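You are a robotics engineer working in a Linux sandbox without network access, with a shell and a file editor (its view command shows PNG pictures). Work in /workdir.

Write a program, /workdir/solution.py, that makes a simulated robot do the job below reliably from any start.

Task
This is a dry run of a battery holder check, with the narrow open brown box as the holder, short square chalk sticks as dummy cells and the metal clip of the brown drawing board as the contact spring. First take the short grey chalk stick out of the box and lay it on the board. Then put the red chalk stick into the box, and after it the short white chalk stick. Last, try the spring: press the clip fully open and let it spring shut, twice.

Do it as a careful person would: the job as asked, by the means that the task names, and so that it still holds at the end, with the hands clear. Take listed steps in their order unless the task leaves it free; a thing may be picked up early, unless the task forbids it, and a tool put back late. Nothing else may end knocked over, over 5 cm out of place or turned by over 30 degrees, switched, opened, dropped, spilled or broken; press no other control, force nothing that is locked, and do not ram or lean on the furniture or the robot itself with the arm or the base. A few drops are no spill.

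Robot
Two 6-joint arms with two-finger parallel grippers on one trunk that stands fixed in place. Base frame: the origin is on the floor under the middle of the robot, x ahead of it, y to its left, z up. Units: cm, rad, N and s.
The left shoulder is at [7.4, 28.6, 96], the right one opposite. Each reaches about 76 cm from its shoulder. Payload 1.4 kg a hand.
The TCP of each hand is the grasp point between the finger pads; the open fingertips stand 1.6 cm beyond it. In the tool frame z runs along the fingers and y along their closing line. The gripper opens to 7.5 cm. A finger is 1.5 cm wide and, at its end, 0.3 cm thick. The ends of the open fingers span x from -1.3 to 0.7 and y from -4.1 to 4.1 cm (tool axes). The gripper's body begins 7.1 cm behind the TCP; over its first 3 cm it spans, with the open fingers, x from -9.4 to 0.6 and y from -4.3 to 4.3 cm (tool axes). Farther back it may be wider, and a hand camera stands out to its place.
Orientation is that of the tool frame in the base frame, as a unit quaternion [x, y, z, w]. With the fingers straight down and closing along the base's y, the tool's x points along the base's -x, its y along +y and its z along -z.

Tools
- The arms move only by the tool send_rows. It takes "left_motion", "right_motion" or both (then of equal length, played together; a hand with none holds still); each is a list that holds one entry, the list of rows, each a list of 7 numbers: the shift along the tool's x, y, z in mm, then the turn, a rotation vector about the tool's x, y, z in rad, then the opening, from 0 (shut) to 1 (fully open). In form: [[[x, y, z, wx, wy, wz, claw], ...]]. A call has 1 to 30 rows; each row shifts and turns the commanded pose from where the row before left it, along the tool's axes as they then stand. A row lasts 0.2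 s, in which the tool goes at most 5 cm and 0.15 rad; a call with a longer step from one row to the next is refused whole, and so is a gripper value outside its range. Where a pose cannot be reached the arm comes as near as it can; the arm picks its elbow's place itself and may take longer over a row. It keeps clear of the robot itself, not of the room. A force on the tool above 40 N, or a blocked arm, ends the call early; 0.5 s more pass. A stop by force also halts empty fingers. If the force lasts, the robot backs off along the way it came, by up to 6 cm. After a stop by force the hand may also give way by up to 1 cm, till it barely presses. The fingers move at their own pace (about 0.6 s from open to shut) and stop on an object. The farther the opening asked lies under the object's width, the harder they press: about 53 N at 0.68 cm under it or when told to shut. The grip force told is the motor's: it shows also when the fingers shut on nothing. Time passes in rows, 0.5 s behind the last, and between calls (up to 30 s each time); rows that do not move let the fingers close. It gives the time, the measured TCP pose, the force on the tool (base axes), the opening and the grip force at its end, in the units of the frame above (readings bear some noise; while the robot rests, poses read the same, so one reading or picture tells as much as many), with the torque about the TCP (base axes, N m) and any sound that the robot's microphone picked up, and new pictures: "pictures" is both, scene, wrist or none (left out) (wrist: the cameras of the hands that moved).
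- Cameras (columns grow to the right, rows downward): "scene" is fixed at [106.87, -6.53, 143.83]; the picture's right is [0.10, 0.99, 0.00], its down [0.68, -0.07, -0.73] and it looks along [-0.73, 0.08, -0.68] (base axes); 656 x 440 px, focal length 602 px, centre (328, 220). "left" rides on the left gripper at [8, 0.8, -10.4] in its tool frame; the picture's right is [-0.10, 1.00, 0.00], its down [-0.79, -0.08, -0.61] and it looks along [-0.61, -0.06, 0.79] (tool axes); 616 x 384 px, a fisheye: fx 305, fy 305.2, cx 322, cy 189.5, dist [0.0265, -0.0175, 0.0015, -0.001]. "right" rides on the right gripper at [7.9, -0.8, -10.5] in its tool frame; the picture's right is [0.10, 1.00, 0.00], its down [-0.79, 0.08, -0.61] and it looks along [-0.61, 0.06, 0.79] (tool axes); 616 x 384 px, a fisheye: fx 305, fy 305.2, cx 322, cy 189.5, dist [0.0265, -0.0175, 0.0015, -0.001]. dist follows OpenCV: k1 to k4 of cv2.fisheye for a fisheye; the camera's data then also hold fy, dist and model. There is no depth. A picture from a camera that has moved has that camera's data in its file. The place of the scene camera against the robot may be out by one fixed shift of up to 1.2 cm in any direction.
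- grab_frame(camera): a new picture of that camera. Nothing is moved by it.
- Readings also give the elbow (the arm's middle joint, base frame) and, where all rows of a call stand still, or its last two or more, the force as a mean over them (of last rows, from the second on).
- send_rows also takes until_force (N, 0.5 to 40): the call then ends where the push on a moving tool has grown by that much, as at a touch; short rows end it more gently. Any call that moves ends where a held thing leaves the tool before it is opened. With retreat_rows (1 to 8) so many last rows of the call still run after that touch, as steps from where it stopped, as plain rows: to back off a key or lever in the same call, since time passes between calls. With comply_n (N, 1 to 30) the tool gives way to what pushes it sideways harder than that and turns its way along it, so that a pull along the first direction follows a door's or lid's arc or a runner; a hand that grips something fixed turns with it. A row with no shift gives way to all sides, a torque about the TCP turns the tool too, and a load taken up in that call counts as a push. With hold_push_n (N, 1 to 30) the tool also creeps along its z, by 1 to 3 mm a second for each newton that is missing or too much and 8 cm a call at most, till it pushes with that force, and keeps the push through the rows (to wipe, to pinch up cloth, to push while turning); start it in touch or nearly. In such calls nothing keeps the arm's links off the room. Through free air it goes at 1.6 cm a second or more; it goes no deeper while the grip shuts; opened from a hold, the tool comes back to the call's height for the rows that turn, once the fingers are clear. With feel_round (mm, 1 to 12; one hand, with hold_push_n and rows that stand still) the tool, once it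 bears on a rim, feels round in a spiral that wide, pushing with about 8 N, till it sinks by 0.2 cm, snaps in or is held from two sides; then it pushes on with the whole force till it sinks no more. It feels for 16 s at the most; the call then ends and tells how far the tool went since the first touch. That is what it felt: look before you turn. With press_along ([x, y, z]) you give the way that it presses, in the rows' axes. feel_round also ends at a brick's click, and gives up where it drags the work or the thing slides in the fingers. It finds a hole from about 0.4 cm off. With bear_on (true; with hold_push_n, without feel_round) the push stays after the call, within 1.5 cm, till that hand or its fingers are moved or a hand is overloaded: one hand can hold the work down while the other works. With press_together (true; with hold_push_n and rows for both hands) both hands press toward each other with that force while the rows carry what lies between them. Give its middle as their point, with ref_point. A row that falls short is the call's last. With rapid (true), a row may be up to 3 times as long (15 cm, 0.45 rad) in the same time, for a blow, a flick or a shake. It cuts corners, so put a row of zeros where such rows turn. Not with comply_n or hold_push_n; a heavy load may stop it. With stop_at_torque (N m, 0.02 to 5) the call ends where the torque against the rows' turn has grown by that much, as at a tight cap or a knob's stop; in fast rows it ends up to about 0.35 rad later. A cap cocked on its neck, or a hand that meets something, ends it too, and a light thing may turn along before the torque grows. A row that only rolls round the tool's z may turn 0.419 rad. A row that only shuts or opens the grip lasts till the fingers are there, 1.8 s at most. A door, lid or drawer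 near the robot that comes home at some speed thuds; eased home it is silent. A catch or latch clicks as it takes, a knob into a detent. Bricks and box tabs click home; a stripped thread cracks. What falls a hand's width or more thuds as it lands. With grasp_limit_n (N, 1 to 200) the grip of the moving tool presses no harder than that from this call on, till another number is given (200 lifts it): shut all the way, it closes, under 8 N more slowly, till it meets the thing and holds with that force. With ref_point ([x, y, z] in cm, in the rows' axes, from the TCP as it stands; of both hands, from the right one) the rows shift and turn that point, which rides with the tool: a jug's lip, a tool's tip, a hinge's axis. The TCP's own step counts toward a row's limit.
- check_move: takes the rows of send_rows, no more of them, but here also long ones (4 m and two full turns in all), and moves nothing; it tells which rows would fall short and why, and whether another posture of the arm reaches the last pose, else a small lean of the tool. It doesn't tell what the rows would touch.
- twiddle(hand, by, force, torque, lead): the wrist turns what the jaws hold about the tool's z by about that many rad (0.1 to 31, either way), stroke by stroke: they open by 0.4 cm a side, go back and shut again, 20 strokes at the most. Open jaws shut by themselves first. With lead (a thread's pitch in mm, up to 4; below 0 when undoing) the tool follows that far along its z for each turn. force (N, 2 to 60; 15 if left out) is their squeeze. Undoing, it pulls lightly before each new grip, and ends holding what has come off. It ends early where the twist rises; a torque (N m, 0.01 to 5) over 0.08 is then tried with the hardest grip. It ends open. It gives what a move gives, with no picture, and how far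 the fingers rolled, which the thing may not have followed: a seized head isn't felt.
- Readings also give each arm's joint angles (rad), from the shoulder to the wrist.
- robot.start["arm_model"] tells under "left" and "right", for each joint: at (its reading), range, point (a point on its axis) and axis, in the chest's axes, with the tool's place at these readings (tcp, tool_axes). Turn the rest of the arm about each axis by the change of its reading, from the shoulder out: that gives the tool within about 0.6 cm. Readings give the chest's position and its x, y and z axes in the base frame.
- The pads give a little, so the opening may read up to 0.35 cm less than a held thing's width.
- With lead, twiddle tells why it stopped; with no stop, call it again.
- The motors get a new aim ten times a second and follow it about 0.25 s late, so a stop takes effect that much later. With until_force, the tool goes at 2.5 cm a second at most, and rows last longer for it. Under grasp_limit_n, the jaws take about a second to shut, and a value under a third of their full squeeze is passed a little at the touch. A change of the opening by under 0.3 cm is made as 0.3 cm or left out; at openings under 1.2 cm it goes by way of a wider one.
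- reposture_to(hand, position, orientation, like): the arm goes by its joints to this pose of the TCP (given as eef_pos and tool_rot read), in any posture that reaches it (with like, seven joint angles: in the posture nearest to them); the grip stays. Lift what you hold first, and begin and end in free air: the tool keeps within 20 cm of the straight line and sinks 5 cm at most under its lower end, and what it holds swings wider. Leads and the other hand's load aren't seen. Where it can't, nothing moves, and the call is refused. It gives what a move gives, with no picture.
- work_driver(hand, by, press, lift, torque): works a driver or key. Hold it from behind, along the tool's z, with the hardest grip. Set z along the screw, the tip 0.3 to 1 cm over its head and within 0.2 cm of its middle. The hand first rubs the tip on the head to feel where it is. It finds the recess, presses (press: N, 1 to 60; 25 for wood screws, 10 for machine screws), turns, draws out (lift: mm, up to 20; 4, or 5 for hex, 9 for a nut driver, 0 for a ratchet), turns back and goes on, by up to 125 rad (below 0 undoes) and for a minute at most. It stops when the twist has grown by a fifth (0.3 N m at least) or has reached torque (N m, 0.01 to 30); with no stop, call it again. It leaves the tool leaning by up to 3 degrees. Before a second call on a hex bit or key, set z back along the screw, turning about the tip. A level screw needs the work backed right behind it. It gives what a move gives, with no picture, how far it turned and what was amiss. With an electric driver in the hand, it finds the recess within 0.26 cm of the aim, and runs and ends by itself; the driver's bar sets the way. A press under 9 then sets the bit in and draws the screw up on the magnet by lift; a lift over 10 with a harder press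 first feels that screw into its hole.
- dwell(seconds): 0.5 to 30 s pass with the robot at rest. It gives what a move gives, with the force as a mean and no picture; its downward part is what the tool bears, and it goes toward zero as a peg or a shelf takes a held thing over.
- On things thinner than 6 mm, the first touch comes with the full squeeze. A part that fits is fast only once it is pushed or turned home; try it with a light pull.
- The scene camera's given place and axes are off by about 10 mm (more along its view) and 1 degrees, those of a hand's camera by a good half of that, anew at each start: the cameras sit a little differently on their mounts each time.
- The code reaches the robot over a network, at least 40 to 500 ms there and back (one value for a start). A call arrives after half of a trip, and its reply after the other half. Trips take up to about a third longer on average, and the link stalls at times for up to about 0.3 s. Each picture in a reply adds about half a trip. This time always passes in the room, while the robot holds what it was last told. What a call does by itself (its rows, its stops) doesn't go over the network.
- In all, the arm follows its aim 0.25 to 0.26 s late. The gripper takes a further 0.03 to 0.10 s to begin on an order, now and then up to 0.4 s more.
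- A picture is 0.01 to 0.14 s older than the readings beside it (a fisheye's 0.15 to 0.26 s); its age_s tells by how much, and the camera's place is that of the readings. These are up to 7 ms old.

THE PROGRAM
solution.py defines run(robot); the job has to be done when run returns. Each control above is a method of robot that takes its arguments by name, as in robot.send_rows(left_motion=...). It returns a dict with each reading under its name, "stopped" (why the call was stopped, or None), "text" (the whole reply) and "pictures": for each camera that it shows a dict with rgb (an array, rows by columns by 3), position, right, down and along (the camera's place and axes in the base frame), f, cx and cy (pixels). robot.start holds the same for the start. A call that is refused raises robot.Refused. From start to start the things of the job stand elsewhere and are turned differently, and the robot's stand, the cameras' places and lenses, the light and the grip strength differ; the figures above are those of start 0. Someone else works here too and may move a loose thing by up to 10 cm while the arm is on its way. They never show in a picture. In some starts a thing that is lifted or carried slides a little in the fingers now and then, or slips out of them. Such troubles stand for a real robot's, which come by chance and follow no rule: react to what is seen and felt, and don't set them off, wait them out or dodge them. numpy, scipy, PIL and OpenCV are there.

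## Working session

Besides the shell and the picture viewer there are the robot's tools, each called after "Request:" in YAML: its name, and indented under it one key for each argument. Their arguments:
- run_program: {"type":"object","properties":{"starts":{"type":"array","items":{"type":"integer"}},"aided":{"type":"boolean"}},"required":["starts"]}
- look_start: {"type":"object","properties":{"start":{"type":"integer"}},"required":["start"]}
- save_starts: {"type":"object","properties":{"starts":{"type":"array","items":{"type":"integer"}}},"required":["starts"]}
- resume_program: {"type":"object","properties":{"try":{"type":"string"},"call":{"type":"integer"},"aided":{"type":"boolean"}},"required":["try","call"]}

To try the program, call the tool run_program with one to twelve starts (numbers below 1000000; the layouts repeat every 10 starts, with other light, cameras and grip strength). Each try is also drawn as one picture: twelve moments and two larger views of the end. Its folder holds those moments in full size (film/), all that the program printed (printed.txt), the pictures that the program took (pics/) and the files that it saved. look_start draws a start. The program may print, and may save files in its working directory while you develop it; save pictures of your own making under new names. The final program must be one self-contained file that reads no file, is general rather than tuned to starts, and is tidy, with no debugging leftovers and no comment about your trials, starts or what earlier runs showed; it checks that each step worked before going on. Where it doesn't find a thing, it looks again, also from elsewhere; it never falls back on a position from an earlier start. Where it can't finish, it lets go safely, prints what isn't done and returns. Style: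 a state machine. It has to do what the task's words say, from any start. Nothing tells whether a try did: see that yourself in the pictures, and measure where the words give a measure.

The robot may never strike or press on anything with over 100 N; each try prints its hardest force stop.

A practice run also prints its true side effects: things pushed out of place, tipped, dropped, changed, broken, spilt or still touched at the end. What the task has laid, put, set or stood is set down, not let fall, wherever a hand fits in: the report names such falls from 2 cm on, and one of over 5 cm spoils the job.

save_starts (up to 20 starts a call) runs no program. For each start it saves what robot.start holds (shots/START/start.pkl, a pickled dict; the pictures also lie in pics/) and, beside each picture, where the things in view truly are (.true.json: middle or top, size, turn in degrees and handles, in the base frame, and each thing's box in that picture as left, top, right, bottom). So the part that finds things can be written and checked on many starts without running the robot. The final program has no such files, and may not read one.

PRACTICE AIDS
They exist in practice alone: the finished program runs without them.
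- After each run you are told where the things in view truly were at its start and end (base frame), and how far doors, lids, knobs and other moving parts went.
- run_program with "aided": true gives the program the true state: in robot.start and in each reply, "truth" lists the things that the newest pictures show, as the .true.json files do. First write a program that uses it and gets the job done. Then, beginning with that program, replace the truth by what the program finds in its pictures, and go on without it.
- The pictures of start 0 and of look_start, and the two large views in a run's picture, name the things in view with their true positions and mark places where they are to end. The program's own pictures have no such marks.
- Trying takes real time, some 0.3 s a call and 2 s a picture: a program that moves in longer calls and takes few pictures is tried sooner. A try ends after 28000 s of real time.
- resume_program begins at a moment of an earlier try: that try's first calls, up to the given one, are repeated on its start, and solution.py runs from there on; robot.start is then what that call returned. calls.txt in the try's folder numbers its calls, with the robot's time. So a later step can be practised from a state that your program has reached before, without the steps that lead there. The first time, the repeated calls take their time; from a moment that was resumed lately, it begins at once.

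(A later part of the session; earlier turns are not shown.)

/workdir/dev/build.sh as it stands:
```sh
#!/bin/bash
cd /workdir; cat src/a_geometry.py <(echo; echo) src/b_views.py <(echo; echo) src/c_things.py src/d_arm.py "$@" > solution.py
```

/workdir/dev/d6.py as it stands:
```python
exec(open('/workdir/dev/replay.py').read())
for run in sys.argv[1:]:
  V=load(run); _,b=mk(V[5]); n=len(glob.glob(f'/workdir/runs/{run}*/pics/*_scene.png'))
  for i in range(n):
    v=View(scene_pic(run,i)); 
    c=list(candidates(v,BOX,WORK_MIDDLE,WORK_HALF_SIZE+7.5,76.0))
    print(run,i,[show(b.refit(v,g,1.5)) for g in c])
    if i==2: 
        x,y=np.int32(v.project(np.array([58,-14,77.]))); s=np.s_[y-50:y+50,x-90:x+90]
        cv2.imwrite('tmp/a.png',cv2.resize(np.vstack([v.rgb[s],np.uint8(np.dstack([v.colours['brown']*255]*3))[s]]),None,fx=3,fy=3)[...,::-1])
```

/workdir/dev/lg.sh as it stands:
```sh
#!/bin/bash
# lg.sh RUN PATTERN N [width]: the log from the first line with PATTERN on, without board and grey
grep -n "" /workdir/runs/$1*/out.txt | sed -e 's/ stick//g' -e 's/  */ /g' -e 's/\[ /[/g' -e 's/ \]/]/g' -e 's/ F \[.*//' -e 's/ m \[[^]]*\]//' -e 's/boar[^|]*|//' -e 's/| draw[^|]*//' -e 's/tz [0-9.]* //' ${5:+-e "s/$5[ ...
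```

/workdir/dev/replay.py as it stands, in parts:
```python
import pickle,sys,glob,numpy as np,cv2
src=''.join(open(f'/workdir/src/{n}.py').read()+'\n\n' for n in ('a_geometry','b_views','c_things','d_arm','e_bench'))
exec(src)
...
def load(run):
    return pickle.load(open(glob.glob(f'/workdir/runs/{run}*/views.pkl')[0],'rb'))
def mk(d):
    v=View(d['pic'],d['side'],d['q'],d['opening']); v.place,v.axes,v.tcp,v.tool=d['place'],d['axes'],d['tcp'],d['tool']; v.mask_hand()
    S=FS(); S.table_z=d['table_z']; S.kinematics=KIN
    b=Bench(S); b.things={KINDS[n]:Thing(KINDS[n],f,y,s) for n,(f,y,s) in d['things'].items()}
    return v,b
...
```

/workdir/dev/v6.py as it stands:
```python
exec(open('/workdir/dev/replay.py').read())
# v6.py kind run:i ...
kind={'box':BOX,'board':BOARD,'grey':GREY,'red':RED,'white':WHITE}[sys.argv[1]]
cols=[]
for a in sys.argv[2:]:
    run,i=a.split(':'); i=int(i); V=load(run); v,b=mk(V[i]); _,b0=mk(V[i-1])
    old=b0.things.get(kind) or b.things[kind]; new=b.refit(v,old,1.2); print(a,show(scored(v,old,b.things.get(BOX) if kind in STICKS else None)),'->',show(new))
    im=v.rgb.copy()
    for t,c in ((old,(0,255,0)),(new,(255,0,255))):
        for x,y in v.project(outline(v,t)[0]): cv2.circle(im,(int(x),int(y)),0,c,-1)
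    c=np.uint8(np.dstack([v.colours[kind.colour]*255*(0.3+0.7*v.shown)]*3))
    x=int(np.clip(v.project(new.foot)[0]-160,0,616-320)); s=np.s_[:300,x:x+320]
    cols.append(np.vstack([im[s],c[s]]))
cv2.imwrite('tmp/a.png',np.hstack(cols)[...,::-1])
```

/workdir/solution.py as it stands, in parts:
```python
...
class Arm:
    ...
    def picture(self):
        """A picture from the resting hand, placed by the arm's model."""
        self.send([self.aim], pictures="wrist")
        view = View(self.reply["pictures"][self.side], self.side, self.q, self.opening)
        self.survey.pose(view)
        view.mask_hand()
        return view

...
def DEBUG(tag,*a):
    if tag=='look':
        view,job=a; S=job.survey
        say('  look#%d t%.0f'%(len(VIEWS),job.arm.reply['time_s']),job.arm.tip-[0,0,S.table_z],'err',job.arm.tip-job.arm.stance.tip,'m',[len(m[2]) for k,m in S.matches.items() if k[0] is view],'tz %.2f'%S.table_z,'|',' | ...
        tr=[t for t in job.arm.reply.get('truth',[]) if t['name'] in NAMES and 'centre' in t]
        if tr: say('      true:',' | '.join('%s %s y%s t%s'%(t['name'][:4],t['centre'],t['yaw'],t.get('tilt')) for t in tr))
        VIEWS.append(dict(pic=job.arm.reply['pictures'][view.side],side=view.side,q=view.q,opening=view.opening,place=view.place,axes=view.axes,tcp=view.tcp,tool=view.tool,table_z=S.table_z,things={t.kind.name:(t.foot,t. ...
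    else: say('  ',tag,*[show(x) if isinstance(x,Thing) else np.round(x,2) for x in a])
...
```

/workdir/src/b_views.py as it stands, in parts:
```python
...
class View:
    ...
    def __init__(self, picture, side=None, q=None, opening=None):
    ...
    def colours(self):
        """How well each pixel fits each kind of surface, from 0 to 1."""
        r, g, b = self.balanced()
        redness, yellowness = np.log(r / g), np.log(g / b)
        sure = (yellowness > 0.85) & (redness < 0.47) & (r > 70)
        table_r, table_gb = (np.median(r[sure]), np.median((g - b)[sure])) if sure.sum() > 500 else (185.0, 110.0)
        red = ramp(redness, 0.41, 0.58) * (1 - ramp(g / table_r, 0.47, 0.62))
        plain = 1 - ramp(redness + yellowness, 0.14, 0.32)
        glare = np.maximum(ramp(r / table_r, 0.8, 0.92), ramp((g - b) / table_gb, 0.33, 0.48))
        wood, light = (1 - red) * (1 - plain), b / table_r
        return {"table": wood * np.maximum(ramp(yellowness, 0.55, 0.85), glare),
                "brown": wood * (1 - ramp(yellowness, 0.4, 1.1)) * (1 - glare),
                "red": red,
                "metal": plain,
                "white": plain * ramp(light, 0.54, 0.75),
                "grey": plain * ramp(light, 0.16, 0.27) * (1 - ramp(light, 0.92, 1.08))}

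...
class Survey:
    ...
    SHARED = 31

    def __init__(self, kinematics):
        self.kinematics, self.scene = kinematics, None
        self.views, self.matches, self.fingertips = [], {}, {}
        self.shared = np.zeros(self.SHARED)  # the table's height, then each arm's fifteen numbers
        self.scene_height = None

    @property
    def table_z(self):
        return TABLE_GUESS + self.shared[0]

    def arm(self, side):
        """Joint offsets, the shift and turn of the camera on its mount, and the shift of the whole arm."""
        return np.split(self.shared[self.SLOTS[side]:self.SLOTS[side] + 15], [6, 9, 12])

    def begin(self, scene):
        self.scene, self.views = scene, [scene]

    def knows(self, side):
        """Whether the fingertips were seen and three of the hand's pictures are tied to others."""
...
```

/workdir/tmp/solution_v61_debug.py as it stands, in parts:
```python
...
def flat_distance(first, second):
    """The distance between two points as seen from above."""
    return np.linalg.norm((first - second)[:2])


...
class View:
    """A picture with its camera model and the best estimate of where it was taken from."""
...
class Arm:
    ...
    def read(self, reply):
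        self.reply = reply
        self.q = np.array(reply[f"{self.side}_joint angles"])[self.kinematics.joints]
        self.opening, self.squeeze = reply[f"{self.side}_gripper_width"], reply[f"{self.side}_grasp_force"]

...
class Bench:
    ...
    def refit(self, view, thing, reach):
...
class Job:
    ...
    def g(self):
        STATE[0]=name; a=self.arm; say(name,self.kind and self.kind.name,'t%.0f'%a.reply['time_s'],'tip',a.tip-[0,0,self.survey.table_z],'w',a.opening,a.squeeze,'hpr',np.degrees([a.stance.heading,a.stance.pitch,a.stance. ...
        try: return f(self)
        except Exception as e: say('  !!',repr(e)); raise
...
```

```bash
cd /workdir && cat > dev/d8.py <<'EOF'
exec(open('/workdir/dev/replay.py').read())
run=sys.argv[1]; V=load(run); out={}
for i,d in enumerate(V[1:],1):
    v,b=mk(d)
    for k,t in b.things.items():
        if k.name==d['held'] or flat_distance(t.foot,v.place)>20+k.length/2: continue
        f=b.refit(v,t,1.2)
        if f.seen>0.4: out.setdefault(k.name,[]).append(f.score)
for k,x in out.items(): print(k,len(x),np.round(np.sort(x)[:6],2),'mean %.2f'%np.mean(x))
EOF
python dev/d8.py 061_start309; python - <<'EOF'
s=open('/workdir/src/b_views.py').read()
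old='''        table_r, table_gb = (np.median(r[sure]), np.median((g - b)[sure])) if sure.sum() > 500 else (185.0, 110.0)
'''
new='''        table_r, table_gb = 185.0, 110.0
        if sure.sum() > 500:  # a bright table's red is clipped, so its green has a say
            table_r, table_gb = np.median(np.maximum(r, 1.25 * g)[sure]), np.median((g - b)[sure])
'''
assert old in s
open('/workdir/src/b_views.py','w').write(s.replace(old,new))
EOF
echo; python dev/d8.py 061_start309; python dev/d6.py 061_start309 | cut -c1-150;  python dev/v6.py box 061_start309:11 061_start309:12
```

```text
box 18 [0.39 0.95 0.96 0.96 0.96 0.97] mean 0.95
grey stick 6 [0.96 0.98 0.99 0.99 1.   1.  ] mean 0.99
board 6 [0.68 0.9  0.91 0.93 0.93 0.98] mean 0.89
red stick 9 [0.93 0.94 0.95 0.97 0.98 0.98] mean 0.97
white stick 12 [0.93 0.94 0.94 0.96 0.96 0.96] mean 0.96

box 18 [0.96 0.96 0.96 0.96 0.98 0.98] mean 0.98
grey stick 6 [0.88 0.95 0.97 0.97 1.   1.  ] mean 0.96
board 6 [0.68 0.77 0.78 0.9  0.9  0.97] mean 0.83
red stick 9 [0.95 0.95 0.95 0.96 0.98 0.98] mean 0.97
white stick 12 [0.89 0.89 0.9  0.91 0.92 0.93] mean 0.93
061_start309 0 ['box 57.28 -14.55 y90 s0.98 v1.00', 'box 33.21 22.93 y96 s0.00 v0.00', 'box 52.50 2.36 y12 s0.00 v0.00', 'box 43.50 0.21 y12 s0.00 v0.
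061_start309 1 ['box 57.28 -14.55 y90 s0.98 v1.00', 'box 33.21 22.93 y96 s0.00 v0.00', 'box 52.50 2.36 y12 s0.00 v0.00', 'box 43.50 0.21 y12 s0.00 v0.
061_start309 2 ['box 57.25 -14.59 y90 s1.00 v1.00', 'box 33.21 22.93 y96 s0.00 v0.00', 'box 52.50 2.36 y12 s0.00 v0.00', 'box 43.50 0.21 y12 s0.00 v0.
061_start309 3 ['box 57.22 -14.55 y90 s1.00 v1.00', 'box 33.21 22.93 y96 s0.00 v0.00', 'box 52.50 2.36 y12 s0.00 v0.00', 'box 43.50 0.21 y12 s0.00 v0.
061_start309 4 ['box 57.23 -14.56 y90 s1.00 v1.00', 'box 33.21 22.93 y96 s0.00 v0.00', 'box 52.50 2.36 y12 s0.00 v0.00', 'box 43.50 0.21 y12 s0.00 v0.
061_start309:11 box 58.19 -13.66 y85 s1.00 v0.47 -> box 57.93 -13.78 y90 s0.96 v0.49
061_start309:12 box 58.19 -13.66 y85 s1.00 v0.52 -> box 57.92 -13.80 y90 s0.97 v0.52
```

```bash
cd /workdir && python - <<'EOF'
s=open('src/b_views.py').read()
old=s[s.index("    def __init__(self, kinematics):\n        self.kinematics, self.scene"):s.index("    @property\n    def table_z")]
new='''    def __init__(self, kinematics):
        self.kinematics = kinematics
        self.begin(None)

    def begin(self, scene):
        """Starts afresh from a scene picture."""
        self.scene, self.scene_height = scene, None
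        self.views, self.matches, self.fingertips = [scene], {}, {}
        self.shared = np.zeros(self.SHARED)  # the table's height, then each arm's fifteen numbers

'''
s=s.replace(old,new)
s=s.replace('''    def begin(self, scene):
        self.scene, self.views = scene, [scene]

''','')
open('src/b_views.py','w').write(s)
EOF
cat > dev/final.sh <<'EOF'
#!/bin/bash
cd /workdir; python - <<'PY'
import re
parts=[open(f'src/{n}.py').read().strip('\n') for n in ('a_geometry','b_views','c_things','d_arm','e_bench','f_job')]
s='\n\n\n'.join(parts)+'\n'
s=re.sub(r'(?m)^ *DEBUG\(.*\n','',s)
open('solution.py','w').write(s)
import ast; ast.parse(s)
print(len(s.splitlines()),'lines; longest',max(map(len,s.splitlines())),'; DEBUG' ,s.count('DEBUG'))
PY
EOF
chmod +x dev/final.sh; dev/final.sh; python - <<'EOF'
import ast,re,collections
s=open('/workdir/solution.py').read(); t=ast.parse(s)
names=[n.name for n in ast.walk(t) if isinstance(n,(ast.FunctionDef,ast.ClassDef))]+[x.id for n in t.body if isinstance(n,ast.Assign) for tt in n.targets for x in ast.walk(tt) if isinstance(x,ast.Name)]
print('used once:',[n for n in set(names) if len(re.findall(r'\b'+n+r'\b',s))<2])
EOF
```

```text
1498 lines; longest 120 ; DEBUG 0
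used once: []
```

Request:
save_starts:
  starts: [400,401,402,403,404,405,406,407,408,409,410,411,412,413,414,415,416,417,418,419]

```text
shots/400: start.pkl, pics/000_scene.true.json, pics/000_right.true.json, pics/000_left.true.json
shots/401: start.pkl, pics/000_scene.true.json, pics/000_right.true.json, pics/000_left.true.json
shots/402: start.pkl, pics/000_scene.true.json, pics/000_right.true.json, pics/000_left.true.json
shots/403: start.pkl, pics/000_scene.true.json, pics/000_right.true.json, pics/000_left.true.json
shots/404: start.pkl, pics/000_scene.true.json, pics/000_right.true.json, pics/000_left.true.json
shots/405: start.pkl, pics/000_scene.true.json, pics/000_right.true.json, pics/000_left.true.json
shots/406: start.pkl, pics/000_scene.true.json, pics/000_right.true.json, pics/000_left.true.json
shots/407: start.pkl, pics/000_scene.true.json, pics/000_right.true.json, pics/000_left.true.json
shots/408: start.pkl, pics/000_scene.true.json, pics/000_right.true.json, pics/000_left.true.json
shots/409: start.pkl, pics/000_scene.true.json, pics/000_right.true.json, pics/000_left.true.json
shots/410: start.pkl, pics/000_scene.true.json, pics/000_right.true.json, pics/000_left.true.json
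shots/411: start.pkl, pics/000_scene.true.json, pics/000_right.true.json, pics/000_left.true.json
shots/412: start.pkl, pics/000_scene.true.json, pics/000_right.true.json, pics/000_left.true.json
shots/413: start.pkl, pics/000_scene.true.json, pics/000_right.true.json, pics/000_left.true.json
shots/414: start.pkl, pics/000_scene.true.json, pics/000_right.true.json, pics/000_left.true.json
shots/415: start.pkl, pics/000_scene.true.json, pics/000_right.true.json, pics/000_left.true.json
shots/416: start.pkl, pics/000_scene.true.json, pics/000_right.true.json, pics/000_left.true.json
shots/417: start.pkl, pics/000_scene.true.json, pics/000_right.true.json, pics/000_left.true.json
shots/418: start.pkl, pics/000_scene.true.json, pics/000_right.true.json, pics/000_left.true.json
shots/419: start.pkl, pics/000_scene.true.json, pics/000_right.true.json, pics/000_left.true.json
```

Request:
save_starts:
  starts: [420,421,422,423,424,425,426,427,428,429,430,431,432,433,434,435,436,437,438,439]

```text
shots/420: start.pkl, pics/000_scene.true.json, pics/000_right.true.json, pics/000_left.true.json
shots/421: start.pkl, pics/000_scene.true.json, pics/000_right.true.json, pics/000_left.true.json
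shots/422: start.pkl, pics/000_scene.true.json, pics/000_right.true.json, pics/000_left.true.json
shots/423: start.pkl, pics/000_scene.true.json, pics/000_right.true.json, pics/000_left.true.json
shots/424: start.pkl, pics/000_scene.true.json, pics/000_right.true.json, pics/000_left.true.json
shots/425: start.pkl, pics/000_scene.true.json, pics/000_right.true.json, pics/000_left.true.json
shots/426: start.pkl, pics/000_scene.true.json, pics/000_right.true.json, pics/000_left.true.json
shots/427: start.pkl, pics/000_scene.true.json, pics/000_right.true.json, pics/000_left.true.json
shots/428: start.pkl, pics/000_scene.true.json, pics/000_right.true.json, pics/000_left.true.json
shots/429: start.pkl, pics/000_scene.true.json, pics/000_right.true.json, pics/000_left.true.json
shots/430: start.pkl, pics/000_scene.true.json, pics/000_right.true.json, pics/000_left.true.json
shots/431: start.pkl, pics/000_scene.true.json, pics/000_right.true.json, pics/000_left.true.json
shots/432: start.pkl, pics/000_scene.true.json, pics/000_right.true.json, pics/000_left.true.json
shots/433: start.pkl, pics/000_scene.true.json, pics/000_right.true.json, pics/000_left.true.json
shots/434: start.pkl, pics/000_scene.true.json, pics/000_right.true.json, pics/000_left.true.json
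shots/435: start.pkl, pics/000_scene.true.json, pics/000_right.true.json, pics/000_left.true.json
shots/436: start.pkl, pics/000_scene.true.json, pics/000_right.true.json, pics/000_left.true.json
shots/437: start.pkl, pics/000_scene.true.json, pics/000_right.true.json, pics/000_left.true.json
shots/438: start.pkl, pics/000_scene.true.json, pics/000_right.true.json, pics/000_left.true.json
shots/439: start.pkl, pics/000_scene.true.json, pics/000_right.true.json, pics/000_left.true.json
```

Request:
save_starts:
  starts: [440,441,442,443,444,445,446,447,448,449,450,451,452,453,454,455,456,457,458,459]

```text
shots/440: start.pkl, pics/000_scene.true.json, pics/000_right.true.json, pics/000_left.true.json
shots/441: start.pkl, pics/000_scene.true.json, pics/000_right.true.json, pics/000_left.true.json
shots/442: start.pkl, pics/000_scene.true.json, pics/000_right.true.json, pics/000_left.true.json
shots/443: start.pkl, pics/000_scene.true.json, pics/000_right.true.json, pics/000_left.true.json
shots/444: start.pkl, pics/000_scene.true.json, pics/000_right.true.json, pics/000_left.true.json
shots/445: start.pkl, pics/000_scene.true.json, pics/000_right.true.json, pics/000_left.true.json
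shots/446: start.pkl, pics/000_scene.true.json, pics/000_right.true.json, pics/000_left.true.json
shots/447: start.pkl, pics/000_scene.true.json, pics/000_right.true.json, pics/000_left.true.json
shots/448: start.pkl, pics/000_scene.true.json, pics/000_right.true.json, pics/000_left.true.json
shots/449: start.pkl, pics/000_scene.true.json, pics/000_right.true.json, pics/000_left.true.json
shots/450: start.pkl, pics/000_scene.true.json, pics/000_right.true.json, pics/000_left.true.json
shots/451: start.pkl, pics/000_scene.true.json, pics/000_right.true.json, pics/000_left.true.json
shots/452: start.pkl, pics/000_scene.true.json, pics/000_right.true.json, pics/000_left.true.json
shots/453: start.pkl, pics/000_scene.true.json, pics/000_right.true.json, pics/000_left.true.json
shots/454: start.pkl, pics/000_scene.true.json, pics/000_right.true.json, pics/000_left.true.json
shots/455: start.pkl, pics/000_scene.true.json, pics/000_right.true.json, pics/000_left.true.json
shots/456: start.pkl, pics/000_scene.true.json, pics/000_right.true.json, pics/000_left.true.json
shots/457: start.pkl, pics/000_scene.true.json, pics/000_right.true.json, pics/000_left.true.json
shots/458: start.pkl, pics/000_scene.true.json, pics/000_right.true.json, pics/000_left.true.json
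shots/459: start.pkl, pics/000_scene.true.json, pics/000_right.true.json, pics/000_left.true.json
```

Request:
save_starts:
  starts: [460,461,462,463,464,465,466,467,468,469,470,471,472,473,474,475,476,477,478,479]

```text
shots/460: start.pkl, pics/000_scene.true.json, pics/000_right.true.json, pics/000_left.true.json
shots/461: start.pkl, pics/000_scene.true.json, pics/000_right.true.json, pics/000_left.true.json
shots/462: start.pkl, pics/000_scene.true.json, pics/000_right.true.json, pics/000_left.true.json
shots/463: start.pkl, pics/000_scene.true.json, pics/000_right.true.json, pics/000_left.true.json
shots/464: start.pkl, pics/000_scene.true.json, pics/000_right.true.json, pics/000_left.true.json
shots/465: start.pkl, pics/000_scene.true.json, pics/000_right.true.json, pics/000_left.true.json
shots/466: start.pkl, pics/000_scene.true.json, pics/000_right.true.json, pics/000_left.true.json
shots/467: start.pkl, pics/000_scene.true.json, pics/000_right.true.json, pics/000_left.true.json
shots/468: start.pkl, pics/000_scene.true.json, pics/000_right.true.json, pics/000_left.true.json
shots/469: start.pkl, pics/000_scene.true.json, pics/000_right.true.json, pics/000_left.true.json
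shots/470: start.pkl, pics/000_scene.true.json, pics/000_right.true.json, pics/000_left.true.json
shots/471: start.pkl, pics/000_scene.true.json, pics/000_right.true.json, pics/000_left.true.json
shots/472: start.pkl, pics/000_scene.true.json, pics/000_right.true.json, pics/000_left.true.json
shots/473: start.pkl, pics/000_scene.true.json, pics/000_right.true.json, pics/000_left.true.json
shots/474: start.pkl, pics/000_scene.true.json, pics/000_right.true.json, pics/000_left.true.json
shots/475: start.pkl, pics/000_scene.true.json, pics/000_right.true.json, pics/000_left.true.json
shots/476: start.pkl, pics/000_scene.true.json, pics/000_right.true.json, pics/000_left.true.json
shots/477: start.pkl, pics/000_scene.true.json, pics/000_right.true.json, pics/000_left.true.json
shots/478: start.pkl, pics/000_scene.true.json, pics/000_right.true.json, pics/000_left.true.json
shots/479: start.pkl, pics/000_scene.true.json, pics/000_right.true.json, pics/000_left.true.json
```

```bash
cd /workdir && cat > dev/d9.py <<'EOF'
exec(open('/workdir/dev/replay.py').read())
rows=[]
for s in range(400,480):
    st=pickle.load(open(f'shots/{s}/start.pkl','rb')); row=[s]
    for cam in ('scene','right','left'):
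        v=View(st['pictures'][cam]); r,g,b=cv2.split(cv2.GaussianBlur(v.rgb.astype(np.float32),(0,0),0.7)+6)
        sure=(np.log(g/b)>0.75)&(np.log(r/g)<0.5)&(r>60)
        gg=v.rgb[...,1].astype(np.float32); noise=np.median(np.abs(gg-cv2.medianBlur(gg,3))[sure]+0)
        row+=[np.median(g[sure]),np.median((r/g)[sure]),np.median((b/g)[sure]),np.std((gg-cv2.GaussianBlur(gg,(0,0),1))[sure].clip(-8,8))]
    rows.append(row)
A=np.array(rows)
for j,n in enumerate([c+' '+q for c in ('scene','right','left') for q in ('g','r/g','b/g','noise')],1):
    o=A[:,j].argsort(); print(n,' '.join('%d:%.3g'%(A[i,0],A[i,j]) for i in o[:3]),'..',' '.join('%d:%.3g'%(A[i,0],A[i,j]) for i in o[-3:]))
EOF
python dev/d9.py
```

```text
scene g 430:105 457:117 466:122 .. 456:195 408:222 428:234
scene r/g 428:1.11 408:1.17 423:1.24 .. 430:1.41 444:1.42 472:1.51
scene b/g 436:0.179 453:0.18 441:0.182 .. 417:0.318 473:0.318 431:0.344
scene noise 430:2.32 443:2.53 479:2.56 .. 402:4.22 463:4.3 407:4.38
right g 458:120 400:121 475:127 .. 412:190 460:193 456:202
right r/g 455:1.2 451:1.23 404:1.25 .. 421:1.43 425:1.47 415:1.51
right b/g 421:0.231 436:0.236 425:0.236 .. 455:0.316 431:0.321 412:0.322
right noise 464:2.16 444:2.16 479:2.27 .. 438:3.28 460:3.29 470:3.4
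left g 424:117 446:119 433:125 .. 428:179 461:188 462:190
left r/g 475:1.22 449:1.22 417:1.24 .. 425:1.41 410:1.41 436:1.42
left b/g 424:0.253 436:0.253 437:0.258 .. 431:0.32 460:0.321 407:0.321
left noise 411:1.8 405:1.93 432:1.98 .. 469:3.41 440:3.48 427:3.57
```

```bash
cd /workdir && dev/build.sh src/e_bench.py src/f_job.py dev/debug.py; python -c "import ast;ast.parse(open('solution.py').read())" && cp solution.py tmp/solution_v62_debug.py
```

```text
(no output)
```

Request:
run_program:
  starts: [430,428,408,472,415,425,455,456,458,431,436,424]

```text
start 430: the program ran to its end; ended at 268 s after 154 calls; force stops 0; side effects: none; picture: runs/066_start430/film.png
truly, at the start (base frame, cm): grey pastel stick middle [63.0, -19.0, 76.5], turned 0.0 degrees; drawing board top [49.8, 16.4, 76.4], turned -176.0 degrees; sanguine pastel stick middle [43.8, -15.2, 76.3], turned -47.0 degrees; willow box top [63.0, -19.0, 76.1], turned -90.0 degrees; white pastel stick middle [52.5, -20.3, 76.3], turned 3.0 degrees; drawing board clip middle [50.9, 1.0, 77.4], turned to -0.0 degrees (shut 0.0, open 32.0); drawing board middle [49.9, 15.2, 76.9], turned -176.0 degrees; willow charcoal box middle [63.0, -19.0, 76.9], turned -90.0 degrees
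truly, at the end (base frame, cm): grey pastel stick middle [48.0, 9.3, 76.7], turned 44.0 degrees; drawing board top [49.8, 16.4, 76.4], turned -176.0 degrees; sanguine pastel stick middle [63.8, -22.9, 76.5], turned -86.0 degrees; willow box top [62.8, -19.8, 76.1], turned -90.0 degrees; white pastel stick middle [62.1, -23.3, 76.5], turned -90.0 degrees; drawing board clip middle [50.9, 1.0, 77.4], turned to -0.0 degrees (shut 0.0, open 32.0); drawing board middle [49.9, 15.2, 76.9], turned -176.0 degrees
truly, parts that move: drawing board clip turns from 0 (shut) to 32 (open) degrees: -0 at the start, -0 to 32 on the way, -0 at the end
The job is done.

start 428: the program ran to its end; ended at 231 s after 139 calls; force stops 0; side effects: none; picture: runs/066_start428/film.png
truly, at the start (base frame, cm): grey pastel stick middle [58.0, -9.0, 76.5], turned 0.0 degrees; drawing board top [44.2, 22.5, 76.4], turned 172.0 degrees; sanguine pastel stick middle [49.0, -15.0, 76.3], turned 88.0 degrees; willow box top [58.0, -9.0, 76.1], turned -90.0 degrees; white pastel stick middle [34.7, -12.4, 76.3], turned -114.0 degrees; drawing board clip middle [42.1, 7.2, 77.4], turned to -0.0 degrees (shut 0.0, open 32.0); drawing board middle [44.0, 21.3, 76.9], turned 172.0 degrees; willow charcoal box middle [58.0, -9.0, 76.9], turned -90.0 degrees
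truly, at the end (base frame, cm): grey pastel stick middle [39.4, 15.3, 76.7], turned 52.0 degrees; drawing board top [44.2, 22.5, 76.4], turned 172.0 degrees; sanguine pastel stick middle [58.3, -12.0, 76.5], turned 91.0 degrees; willow box top [57.6, -9.0, 76.1], turned -90.0 degrees; white pastel stick middle [58.4, -5.2, 76.5], turned -89.0 degrees; drawing board clip middle [42.1, 7.2, 77.4], turned to -0.0 degrees (shut 0.0, open 32.0); drawing board middle [44.0, 21.3, 76.9], turned 172.0 degrees
truly, parts that move: drawing board clip turns from 0 (shut) to 32 (open) degrees: -0 at the start, -0 to 32 on the way, -0 at the end
The job is done.

start 408: the program ran to its end; ended at 243 s after 150 calls; force stops 0; side effects: none; picture: runs/066_start408/film.png
truly, at the start (base frame, cm): grey pastel stick middle [58.0, -9.0, 76.5], turned 0.0 degrees; drawing board top [44.2, 22.5, 76.4], turned 172.0 degrees; sanguine pastel stick middle [49.0, -15.0, 76.3], turned 88.0 degrees; willow box top [58.0, -9.0, 76.1], turned -90.0 degrees; white pastel stick middle [34.7, -12.4, 76.3], turned -114.0 degrees; drawing board clip middle [42.1, 7.2, 77.4], turned to -0.0 degrees (shut 0.0, open 32.0); drawing board middle [44.0, 21.3, 76.9], turned 172.0 degrees; willow charcoal box middle [58.0, -9.0, 76.9], turned -90.0 degrees
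truly, at the end (base frame, cm): grey pastel stick middle [38.2, 15.9, 76.7], turned 54.0 degrees; drawing board top [44.2, 22.5, 76.4], turned 172.0 degrees; sanguine pastel stick middle [58.3, -12.0, 76.5], turned 90.0 degrees; willow box top [57.7, -9.0, 76.1], turned -91.0 degrees; white pastel stick middle [58.6, -5.5, 76.5], turned -89.0 degrees; drawing board clip middle [42.1, 7.2, 77.4], turned to -0.0 degrees (shut 0.0, open 32.0); drawing board middle [44.0, 21.3, 76.9], turned 172.0 degrees
truly, parts that move: drawing board clip turns from 0 (shut) to 32 (open) degrees: -0 at the start, -0 to 32 on the way, -0 at the end
The job is done.

start 472: the program ran to its end; ended at 246 s after 143 calls; force stops 0; side effects: none; picture: runs/066_start472/film.png
truly, at the start (base frame, cm): grey pastel stick middle [58.0, -9.0, 76.5], turned 0.0 degrees; drawing board top [48.0, 21.2, 76.4], turned 180.0 degrees; sanguine pastel stick middle [47.9, -2.2, 76.3], turned 161.0 degrees; willow box top [58.0, -9.0, 76.1], turned -90.0 degrees; white pastel stick middle [50.6, -7.9, 76.3], turned -41.0 degrees; drawing board clip middle [48.0, 5.8, 77.4], turned to -0.0 degrees (shut 0.0, open 32.0); drawing board middle [48.0, 20.0, 76.9], turned 180.0 degrees; sandpaper block middle [67.0, -47.0, 76.4], turned -70.0 degrees; willow charcoal box middle [58.0, -9.0, 76.9], turned -90.0 degrees; sponge middle [65.5, -71.0, 77.6]
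truly, at the end (base frame, cm): grey pastel stick middle [40.5, 13.5, 76.7], turned 52.0 degrees; drawing board top [48.0, 21.2, 76.4], turned 180.0 degrees; sanguine pastel stick middle [58.2, -12.4, 76.5], turned -90.0 degrees; willow box top [57.6, -9.0, 76.1], turned -90.0 degrees; white pastel stick middle [58.5, -5.3, 76.5], turned 93.0 degrees; drawing board clip middle [48.0, 5.8, 77.4], turned to -0.0 degrees (shut 0.0, open 32.0); drawing board middle [48.0, 20.0, 76.9], turned 180.0 degrees
truly, parts that move: drawing board clip turns from 0 (shut) to 32 (open) degrees: -0 at the start, -0 to 32 on the way, -0 at the end
The job is done.

start 415: the program ran to its end; ended at 242 s after 157 calls; force stops 0; side effects: none; picture: runs/066_start415/film.png
truly, at the start (base frame, cm): grey pastel stick middle [58.0, -14.0, 76.5], turned 0.0 degrees; drawing board top [48.0, 16.2, 76.4], turned 180.0 degrees; sanguine pastel stick middle [49.8, -7.1, 76.3], turned -2.0 degrees; willow box top [58.0, -14.0, 76.1], turned -90.0 degrees; white pastel stick middle [38.7, -13.0, 76.3], turned 147.0 degrees; drawing board clip middle [48.0, 0.8, 77.4], turned to -0.0 degrees (shut 0.0, open 32.0); drawing board middle [48.0, 15.0, 76.9], turned 180.0 degrees; willow charcoal box middle [58.0, -14.0, 76.9], turned -90.0 degrees
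truly, at the end (base frame, cm): grey pastel stick middle [41.7, 8.9, 76.7], turned 47.0 degrees; drawing board top [48.0, 16.2, 76.4], turned 180.0 degrees; sanguine pastel stick middle [57.8, -17.7, 76.5], turned 90.0 degrees; willow box top [57.5, -14.4, 76.1], turned -90.0 degrees; white pastel stick middle [57.8, -10.8, 76.5], turned -88.0 degrees; drawing board clip middle [48.0, 0.8, 77.4], turned to -0.0 degrees (shut 0.0, open 32.0); drawing board middle [48.0, 15.0, 76.9], turned 180.0 degrees
truly, parts that move: drawing board clip turns from 0 (shut) to 32 (open) degrees: -0 at the start, -0 to 32 on the way, -0 at the end
The job is done.

start 425: the program ran to its end; ended at 264 s after 165 calls; force stops 0; side effects: none; picture: runs/066_start425/film.png
truly, at the start (base frame, cm): grey pastel stick middle [58.0, -14.0, 76.5], turned 0.0 degrees; drawing board top [48.0, 16.2, 76.4], turned 180.0 degrees; sanguine pastel stick middle [49.8, -7.1, 76.3], turned -2.0 degrees; willow box top [58.0, -14.0, 76.1], turned -90.0 degrees; white pastel stick middle [38.7, -13.0, 76.3], turned 147.0 degrees; drawing board clip middle [48.0, 0.8, 77.4], turned to -0.0 degrees (shut 0.0, open 32.0); drawing board middle [48.0, 15.0, 76.9], turned 180.0 degrees; sandpaper block middle [67.0, -52.0, 76.4], turned -70.0 degrees; willow charcoal box middle [58.0, -14.0, 76.9], turned -90.0 degrees; sponge middle [65.5, -76.0, 77.6]
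truly, at the end (base frame, cm): grey pastel stick middle [42.7, 8.9, 76.7], turned 46.0 degrees; drawing board top [48.0, 16.2, 76.4], turned 180.0 degrees; sanguine pastel stick middle [57.9, -17.2, 76.5], turned 90.0 degrees; willow box top [57.5, -14.1, 76.1], turned -91.0 degrees; white pastel stick middle [57.9, -10.3, 76.5], turned -87.0 degrees; drawing board clip middle [48.0, 0.8, 77.4], turned to -0.0 degrees (shut 0.0, open 32.0); drawing board middle [48.0, 15.0, 76.9], turned 180.0 degrees
truly, parts that move: drawing board clip turns from 0 (shut) to 32 (open) degrees: -0 at the start, -0 to 32 on the way, -0 at the end
The job is done.

start 455: the program ran to its end; ended at 287 s after 193 calls; force stops 0; side effects: none; picture: runs/066_start455/film.png
truly, at the start (base frame, cm): grey pastel stick middle [58.0, -14.0, 76.5], turned 0.0 degrees; drawing board top [48.0, 16.2, 76.4], turned 180.0 degrees; sanguine pastel stick middle [49.8, -7.1, 76.3], turned -2.0 degrees; willow box top [58.0, -14.0, 76.1], turned -90.0 degrees; white pastel stick middle [38.7, -13.0, 76.3], turned 147.0 degrees; drawing board clip middle [48.0, 0.8, 77.4], turned to -0.0 degrees (shut 0.0, open 32.0); willow charcoal box middle [58.0, -14.0, 76.9], turned -90.0 degrees; drawing board middle [48.0, 15.0, 76.9], turned 180.0 degrees; soft charcoal pencil middle [71.7, -27.5, 76.3], turned -170.0 degrees; medium charcoal pencil middle [75.0, -28.6, 76.3], turned -168.0 degrees
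truly, at the end (base frame, cm): grey pastel stick middle [42.9, 9.1, 76.7], turned 46.0 degrees; drawing board top [48.0, 16.2, 76.4], turned 180.0 degrees; sanguine pastel stick middle [57.9, -17.3, 76.5], turned 90.0 degrees; willow box top [57.6, -14.0, 76.1], turned -90.0 degrees; white pastel stick middle [58.1, -10.5, 76.5], turned -90.0 degrees; drawing board clip middle [48.0, 0.8, 77.4], turned to -0.0 degrees (shut 0.0, open 32.0); drawing board middle [48.0, 15.0, 76.9], turned 180.0 degrees
truly, parts that move: drawing board clip turns from 0 (shut) to 32 (open) degrees: -0 at the start, -0 to 32 on the way, -0 at the end
The job is done.

start 456: the program ran to its end; ended at 241 s after 161 calls; force stops 1, the hardest at 40 N; side effects: none; picture: runs/066_start456/film.png
truly, at the start (base frame, cm): grey pastel stick middle [53.0, -14.0, 76.5], turned 0.0 degrees; drawing board top [39.0, 18.2, 76.4], turned 4.0 degrees; sanguine pastel stick middle [33.3, -16.6, 76.3], turned 52.0 degrees; willow box top [53.0, -14.0, 76.1], turned -90.0 degrees; white pastel stick middle [44.3, -15.2, 76.3], turned 95.0 degrees; drawing board clip middle [38.0, 33.6, 77.4], turned to -0.0 degrees (shut 0.0, open 32.0); drawing board middle [38.9, 19.4, 76.9], turned 4.0 degrees; willow charcoal box middle [53.0, -14.0, 76.9], turned -90.0 degrees; finished leaf study middle [71.5, 24.5, 76.0], its own corners [[56.1, 34.2, 76.0], [57.2, 13.2, 76.0], [86.9, 14.8, 76.2], [85.8, 35.7, 76.0]], 100% lying open; sandpaper block middle [62.0, -52.0, 76.4], turned -70.0 degrees
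truly, at the end (base frame, cm): grey pastel stick middle [39.2, 13.1, 76.7], turned 53.0 degrees; drawing board top [39.0, 18.2, 76.4], turned 4.0 degrees; sanguine pastel stick middle [52.8, -17.3, 76.5], turned 90.0 degrees; willow box top [52.7, -14.0, 76.1], turned -90.0 degrees; white pastel stick middle [52.7, -10.2, 76.5], turned 89.0 degrees; drawing board clip middle [38.0, 33.6, 77.4], turned to -0.0 degrees (shut 0.0, open 32.0); drawing board middle [38.9, 19.4, 76.9], turned 4.0 degrees; willow charcoal box middle [52.7, -14.0, 76.9], turned -90.0 degrees
truly, parts that move: drawing board clip turns from 0 (shut) to 32 (open) degrees: -0 at the start, -0 to 32 on the way, -0 at the end
Setback in set_down: stopped in row 8 (right hand): the force on the tool passed its limit at 40 N (the readings are from after the stop); the commanded pose is now the measured one
The job is done.

start 458: the program ran to its end; ended at 236 s after 145 calls; force stops 0; side effects: none; picture: runs/066_start458/film.png
truly, at the start (base frame, cm): grey pastel stick middle [58.0, -9.0, 76.5], turned 0.0 degrees; drawing board top [44.2, 22.5, 76.4], turned 172.0 degrees; sanguine pastel stick middle [49.0, -15.0, 76.3], turned 88.0 degrees; willow box top [58.0, -9.0, 76.1], turned -90.0 degrees; white pastel stick middle [34.7, -12.4, 76.3], turned -114.0 degrees; drawing board clip middle [42.1, 7.2, 77.4], turned to -0.0 degrees (shut 0.0, open 32.0); drawing board middle [44.0, 21.3, 76.9], turned 172.0 degrees; willow charcoal box middle [58.0, -9.0, 76.9], turned -90.0 degrees
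truly, at the end (base frame, cm): grey pastel stick middle [38.9, 16.4, 76.7], turned 54.0 degrees; drawing board top [44.2, 22.5, 76.4], turned 172.0 degrees; sanguine pastel stick middle [58.3, -12.4, 76.5], turned 93.0 degrees; willow box top [57.7, -9.2, 76.1], turned -89.0 degrees; white pastel stick middle [58.4, -5.4, 76.5], turned -87.0 degrees; drawing board clip middle [42.1, 7.2, 77.4], turned to -0.0 degrees (shut 0.0, open 32.0); drawing board middle [44.0, 21.3, 76.9], turned 172.0 degrees
truly, parts that move: drawing board clip turns from 0 (shut) to 32 (open) degrees: -0 at the start, -0 to 32 on the way, -0 at the end
The job is done.

start 431: the program ran to its end; ended at 330 s after 164 calls; force stops 0; side effects: none; picture: runs/066_start431/film.png
truly, at the start (base frame, cm): grey pastel stick middle [58.0, -14.0, 76.5], turned 0.0 degrees; drawing board top [44.5, 14.1, 76.4], turned -178.0 degrees; sanguine pastel stick middle [40.9, -14.7, 76.3], turned 22.0 degrees; willow box top [58.0, -14.0, 76.1], turned -90.0 degrees; white pastel stick middle [51.6, -15.3, 76.3], turned 142.0 degrees; drawing board clip middle [45.1, -1.3, 77.4], turned to -0.0 degrees (shut 0.0, open 32.0); drawing board middle [44.5, 12.9, 76.9], turned -178.0 degrees; willow charcoal box middle [58.0, -14.0, 76.9], turned -90.0 degrees
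truly, at the end (base frame, cm): grey pastel stick middle [44.5, 9.7, 76.7], turned 45.0 degrees; drawing board top [44.5, 14.1, 76.4], turned -178.0 degrees; sanguine pastel stick middle [57.9, -17.2, 76.5], turned -90.0 degrees; willow box top [57.6, -14.0, 76.1], turned -90.0 degrees; white pastel stick middle [58.2, -10.2, 76.5], turned -90.0 degrees; drawing board clip middle [45.1, -1.3, 77.4], turned to -0.0 degrees (shut 0.0, open 32.0); drawing board middle [44.5, 12.9, 76.9], turned -178.0 degrees
truly, parts that move: drawing board clip turns from 0 (shut) to 32 (open) degrees: -0 at the start, -0 to 32 on the way, -0 at the end
The job is done.

start 436: the program ran to its end; ended at 284 s after 159 calls; force stops 0; side effects: none; picture: runs/066_start436/film.png
truly, at the start (base frame, cm): grey pastel stick middle [53.0, -14.0, 76.5], turned 0.0 degrees; drawing board top [39.0, 18.2, 76.4], turned 4.0 degrees; sanguine pastel stick middle [33.3, -16.6, 76.3], turned 52.0 degrees; willow box top [53.0, -14.0, 76.1], turned -90.0 degrees; white pastel stick middle [44.3, -15.2, 76.3], turned 95.0 degrees; drawing board clip middle [38.0, 33.6, 77.4], turned to -0.0 degrees (shut 0.0, open 32.0); drawing board middle [38.9, 19.4, 76.9], turned 4.0 degrees; sandpaper block middle [62.0, -52.0, 76.4], turned -70.0 degrees
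truly, at the end (base frame, cm): grey pastel stick middle [39.1, 12.9, 76.7], turned 53.0 degrees; drawing board top [39.0, 18.2, 76.4], turned 4.0 degrees; sanguine pastel stick middle [52.8, -17.2, 76.5], turned 90.0 degrees; willow box top [52.7, -14.2, 76.1], turned -89.0 degrees; white pastel stick middle [53.0, -10.4, 76.5], turned 91.0 degrees; drawing board clip middle [38.0, 33.6, 77.4], turned to -0.0 degrees (shut 0.0, open 32.0); drawing board middle [38.9, 19.4, 76.9], turned 4.0 degrees; willow charcoal box middle [52.7, -14.2, 76.9], turned -89.0 degrees
truly, parts that move: drawing board clip turns from 0 (shut) to 32 (open) degrees: -0 at the start, -0 to 32 on the way, -0 at the end
The job is done.

start 424: the program ran to its end; ended at 262 s after 165 calls; force stops 0; side effects: none; picture: runs/066_start424/film.png
truly, at the start (base frame, cm): grey pastel stick middle [53.0, -14.0, 76.5], turned 0.0 degrees; drawing board top [41.0, 16.1, 76.4], turned 1.0 degrees; sanguine pastel stick middle [32.2, -5.7, 76.3], turned 90.0 degrees; willow box top [53.0, -14.0, 76.1], turned -90.0 degrees; white pastel stick middle [37.7, -9.3, 76.3], turned 65.0 degrees; drawing board clip middle [40.7, 31.5, 77.4], turned to -0.0 degrees (shut 0.0, open 32.0); drawing board middle [41.0, 17.3, 76.9], turned 1.0 degrees; sandpaper block middle [62.0, -52.0, 76.4], turned -70.0 degrees; finished leaf study middle [71.5, 24.5, 76.0], its own corners [[56.1, 34.2, 76.0], [57.2, 13.2, 76.0], [86.9, 14.8, 76.2], [85.8, 35.7, 76.0]], 100% lying open; sponge middle [60.5, -76.0, 77.6]; vinyl eraser middle [71.0, -43.0, 76.6], turned 15.0 degrees; willow charcoal box middle [53.0, -14.0, 76.9], turned -90.0 degrees; soft charcoal pencil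 middle [66.7, -27.5, 76.3], turned -170.0 degrees; thin paper stump middle [73.0, -64.5, 76.4], turned 5.0 degrees; small blending brush middle [74.0, -60.0, 76.4], turned -13.0 degrees
truly, at the end (base frame, cm): grey pastel stick middle [40.9, 11.1, 76.7], turned 51.0 degrees; drawing board top [41.0, 16.1, 76.4], turned 1.0 degrees; sanguine pastel stick middle [53.1, -17.3, 76.5], turned 91.0 degrees; willow box top [52.8, -14.0, 76.1], turned -90.0 degrees; white pastel stick middle [53.2, -10.3, 76.5], turned 91.0 degrees; drawing board clip middle [40.7, 31.5, 77.4], turned to -0.0 degrees (shut 0.0, open 32.0); drawing board middle [41.0, 17.3, 76.9], turned 1.0 degrees; willow charcoal box middle [52.8, -14.0, 76.9], turned -90.0 degrees
truly, parts that move: drawing board clip turns from 0 (shut) to 32 (open) degrees: -0 at the start, -0 to 32 on the way, -0 at the end
The job is done.
```

```bash
cd /workdir && ls && ls runs | tail -15 && dev/lg.sh 066_start456 "^" 400 | grep -B14 -A10 '!!'
```

```text
dev
out.txt
pics
runs
shots
solution.py
src
start0
tmp
061_start307
061_start308
061_start309
066_start408
066_start415
066_start424
066_start425
066_start428
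066_start430
066_start431
066_start436
066_start455
066_start456
066_start458
066_start472
19: look#7 t58 [36.7 11.06 7.24] err [-0.1 0.06 0.31] |  box 52.7 -13.6 y90 s1.00 v0.91 | red 32.8 -16.3 y53 s0.92 v1.00 | whit 44.0 -14.9 y96 s1.00 v1.00 | grey 38.9 13.8 y54 s1.00 v1.00
20:choose_step grey t58 tip [36.7 11.06 7.24] w 7.48 0.0 hpr [53.06 0. 0.]
21:find_stick red t58 tip [36.7 11.06 7.24] w 7.48 0.0 hpr [53.06 0. 0.]
22: look#8 t63 [30.57 -17.22 7.02] err [0.25 0.35 0.03] |  box 52.7 -13.6 y90 s1.00 v0.91 | red 33.1 -16.1 y52 s0.99 v1.00 | whit 44.1 -14.8 y96 s1.00 v0.93 | grey 38.9 13.8 y54 s1.00 v1.00
23:align_with_stick red t63 tip [30.57 -17.22 7.02] w 7.48 0.0 hpr [27.01 0. 0.]
24: look#9 t67 [32.98 -16.41 3.73] err [-0.11 -0.27 -0.26] |  box 53.0 -13.5 y92 s0.95 v0.51 | red 33.1 -16.1 y53 s0.96 v1.00 | whit 44.1 -14.8 y95 s1.00 v0.68 | grey 38.9 13.8 y54 s1.00 v1.00
25:grasp red t67 tip [32.98 -16.41 3.73] w 2.84 0.0 hpr [52.32 0. -0.]
26:lift red t93 tip [33.05 -16.27 0.2] w 0.64 2.5 hpr [52.56 0. -0.]
27: hold red -0.0 0.0 y1 s1.00 v0.37 [-0.04 0.01 0.] 0.0 3.6
28: look#10 t96 [33.11 -16.17 3.97] err [0.05 0.1 -0.02] |  box 53.0 -13.5 y91 s0.96 v0.59 | red 33.1 -16.2 y53 s0.00 v0.00 | whit 44.1 -14.8 y95 s0.99 v1.00 | grey 38.9 13.8 y54 s1.00 v1.00
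29:carry red t96 tip [33.11 -16.17 3.97] w 0.64 3.6 hpr [52.56 0. -0.]
30: hold red -0.0 -0.0 y-0 s1.00 v0.35 [0.04 -0.04 0.] -0.04 3.1
31: look#11 t101 [52.87 -16.63 4.16] err [-0.17 0.05 0.15] |  box 52.7 -13.5 y90 s0.98 v0.43 | red 52.9 -16.7 y91 s0.00 v0.00 | whit 44.0 -14.7 y94 s0.97 v1.00 | grey 38.9 13.8 y54 s1.00 v1.00
32:set_down red t101 tip [52.87 -16.63 4.16] w 0.64 3.1 hpr [90.5 0. -0.]
33: !! Setback('stopped in row 8 (right hand): the force on the tool passed its limit at 40 N (the readings are from after the stop); the commanded pose is now the measured one')
34:recover red t105 tip [52.74 -16.7 0.38] w 0.64 3.6 hpr [89.92 0. -0.]
35: hold red -0.0 -0.0 y-0 s1.00 v0.36 [-0.01 -0.04 0.] -0.01 3.4
36: look#12 t107 [52.7 -16.79 3.82] err [-0.04 -0.09 -0.17] |  box 52.8 -13.5 y90 s1.00 v0.37 | red 52.7 -16.8 y90 s0.00 v0.00 | whit 44.0 -14.7 y94 s0.93 v1.00 | grey 38.9 13.8 y54 s1.00 v1.00
37:carry red t107 tip [52.7 -16.79 3.82] w 0.64 3.4 hpr [89.92 0. -0.]
38: hold red -0.1 -0.0 y-1 s1.00 v0.37 [-0.05 -0.03 0.] -0.02 3.0
39: look#13 t111 [52.77 -16.7 4.09] err [0. 0.07 0.11] |  box 52.8 -13.5 y90 s1.00 v0.37 | red 52.8 -16.7 y90 s0.00 v0.00 | whit 44.0 -14.7 y95 s0.92 v1.00 | grey 38.9 13.8 y54 s1.00 v1.00
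40:set_down red t111 tip [52.77 -16.7 4.09] w 0.64 3.0 hpr [89.95 0. -0.]
41:check_laid red t119 tip [52.52 -16.8 3.8] w 1.23 0.1 hpr [90.02 0. -0.]
42: look#14 t124 [49.89 -17.4 6.7] err [-0.04 0.14 -0.3] |  box 52.7 -13.6 y89 s0.95 v0.77 | red 52.8 -16.9 y90 s0.98 v1.00 | whit 44.2 -14.7 y95 s1.00 v1.00 | grey 38.9 13.8 y54 s1.00 v1.00
43:choose_step red t124 tip [49.89 -17.4 6.7] w 7.5 0.1 hpr [15.8 0. 0.]
```

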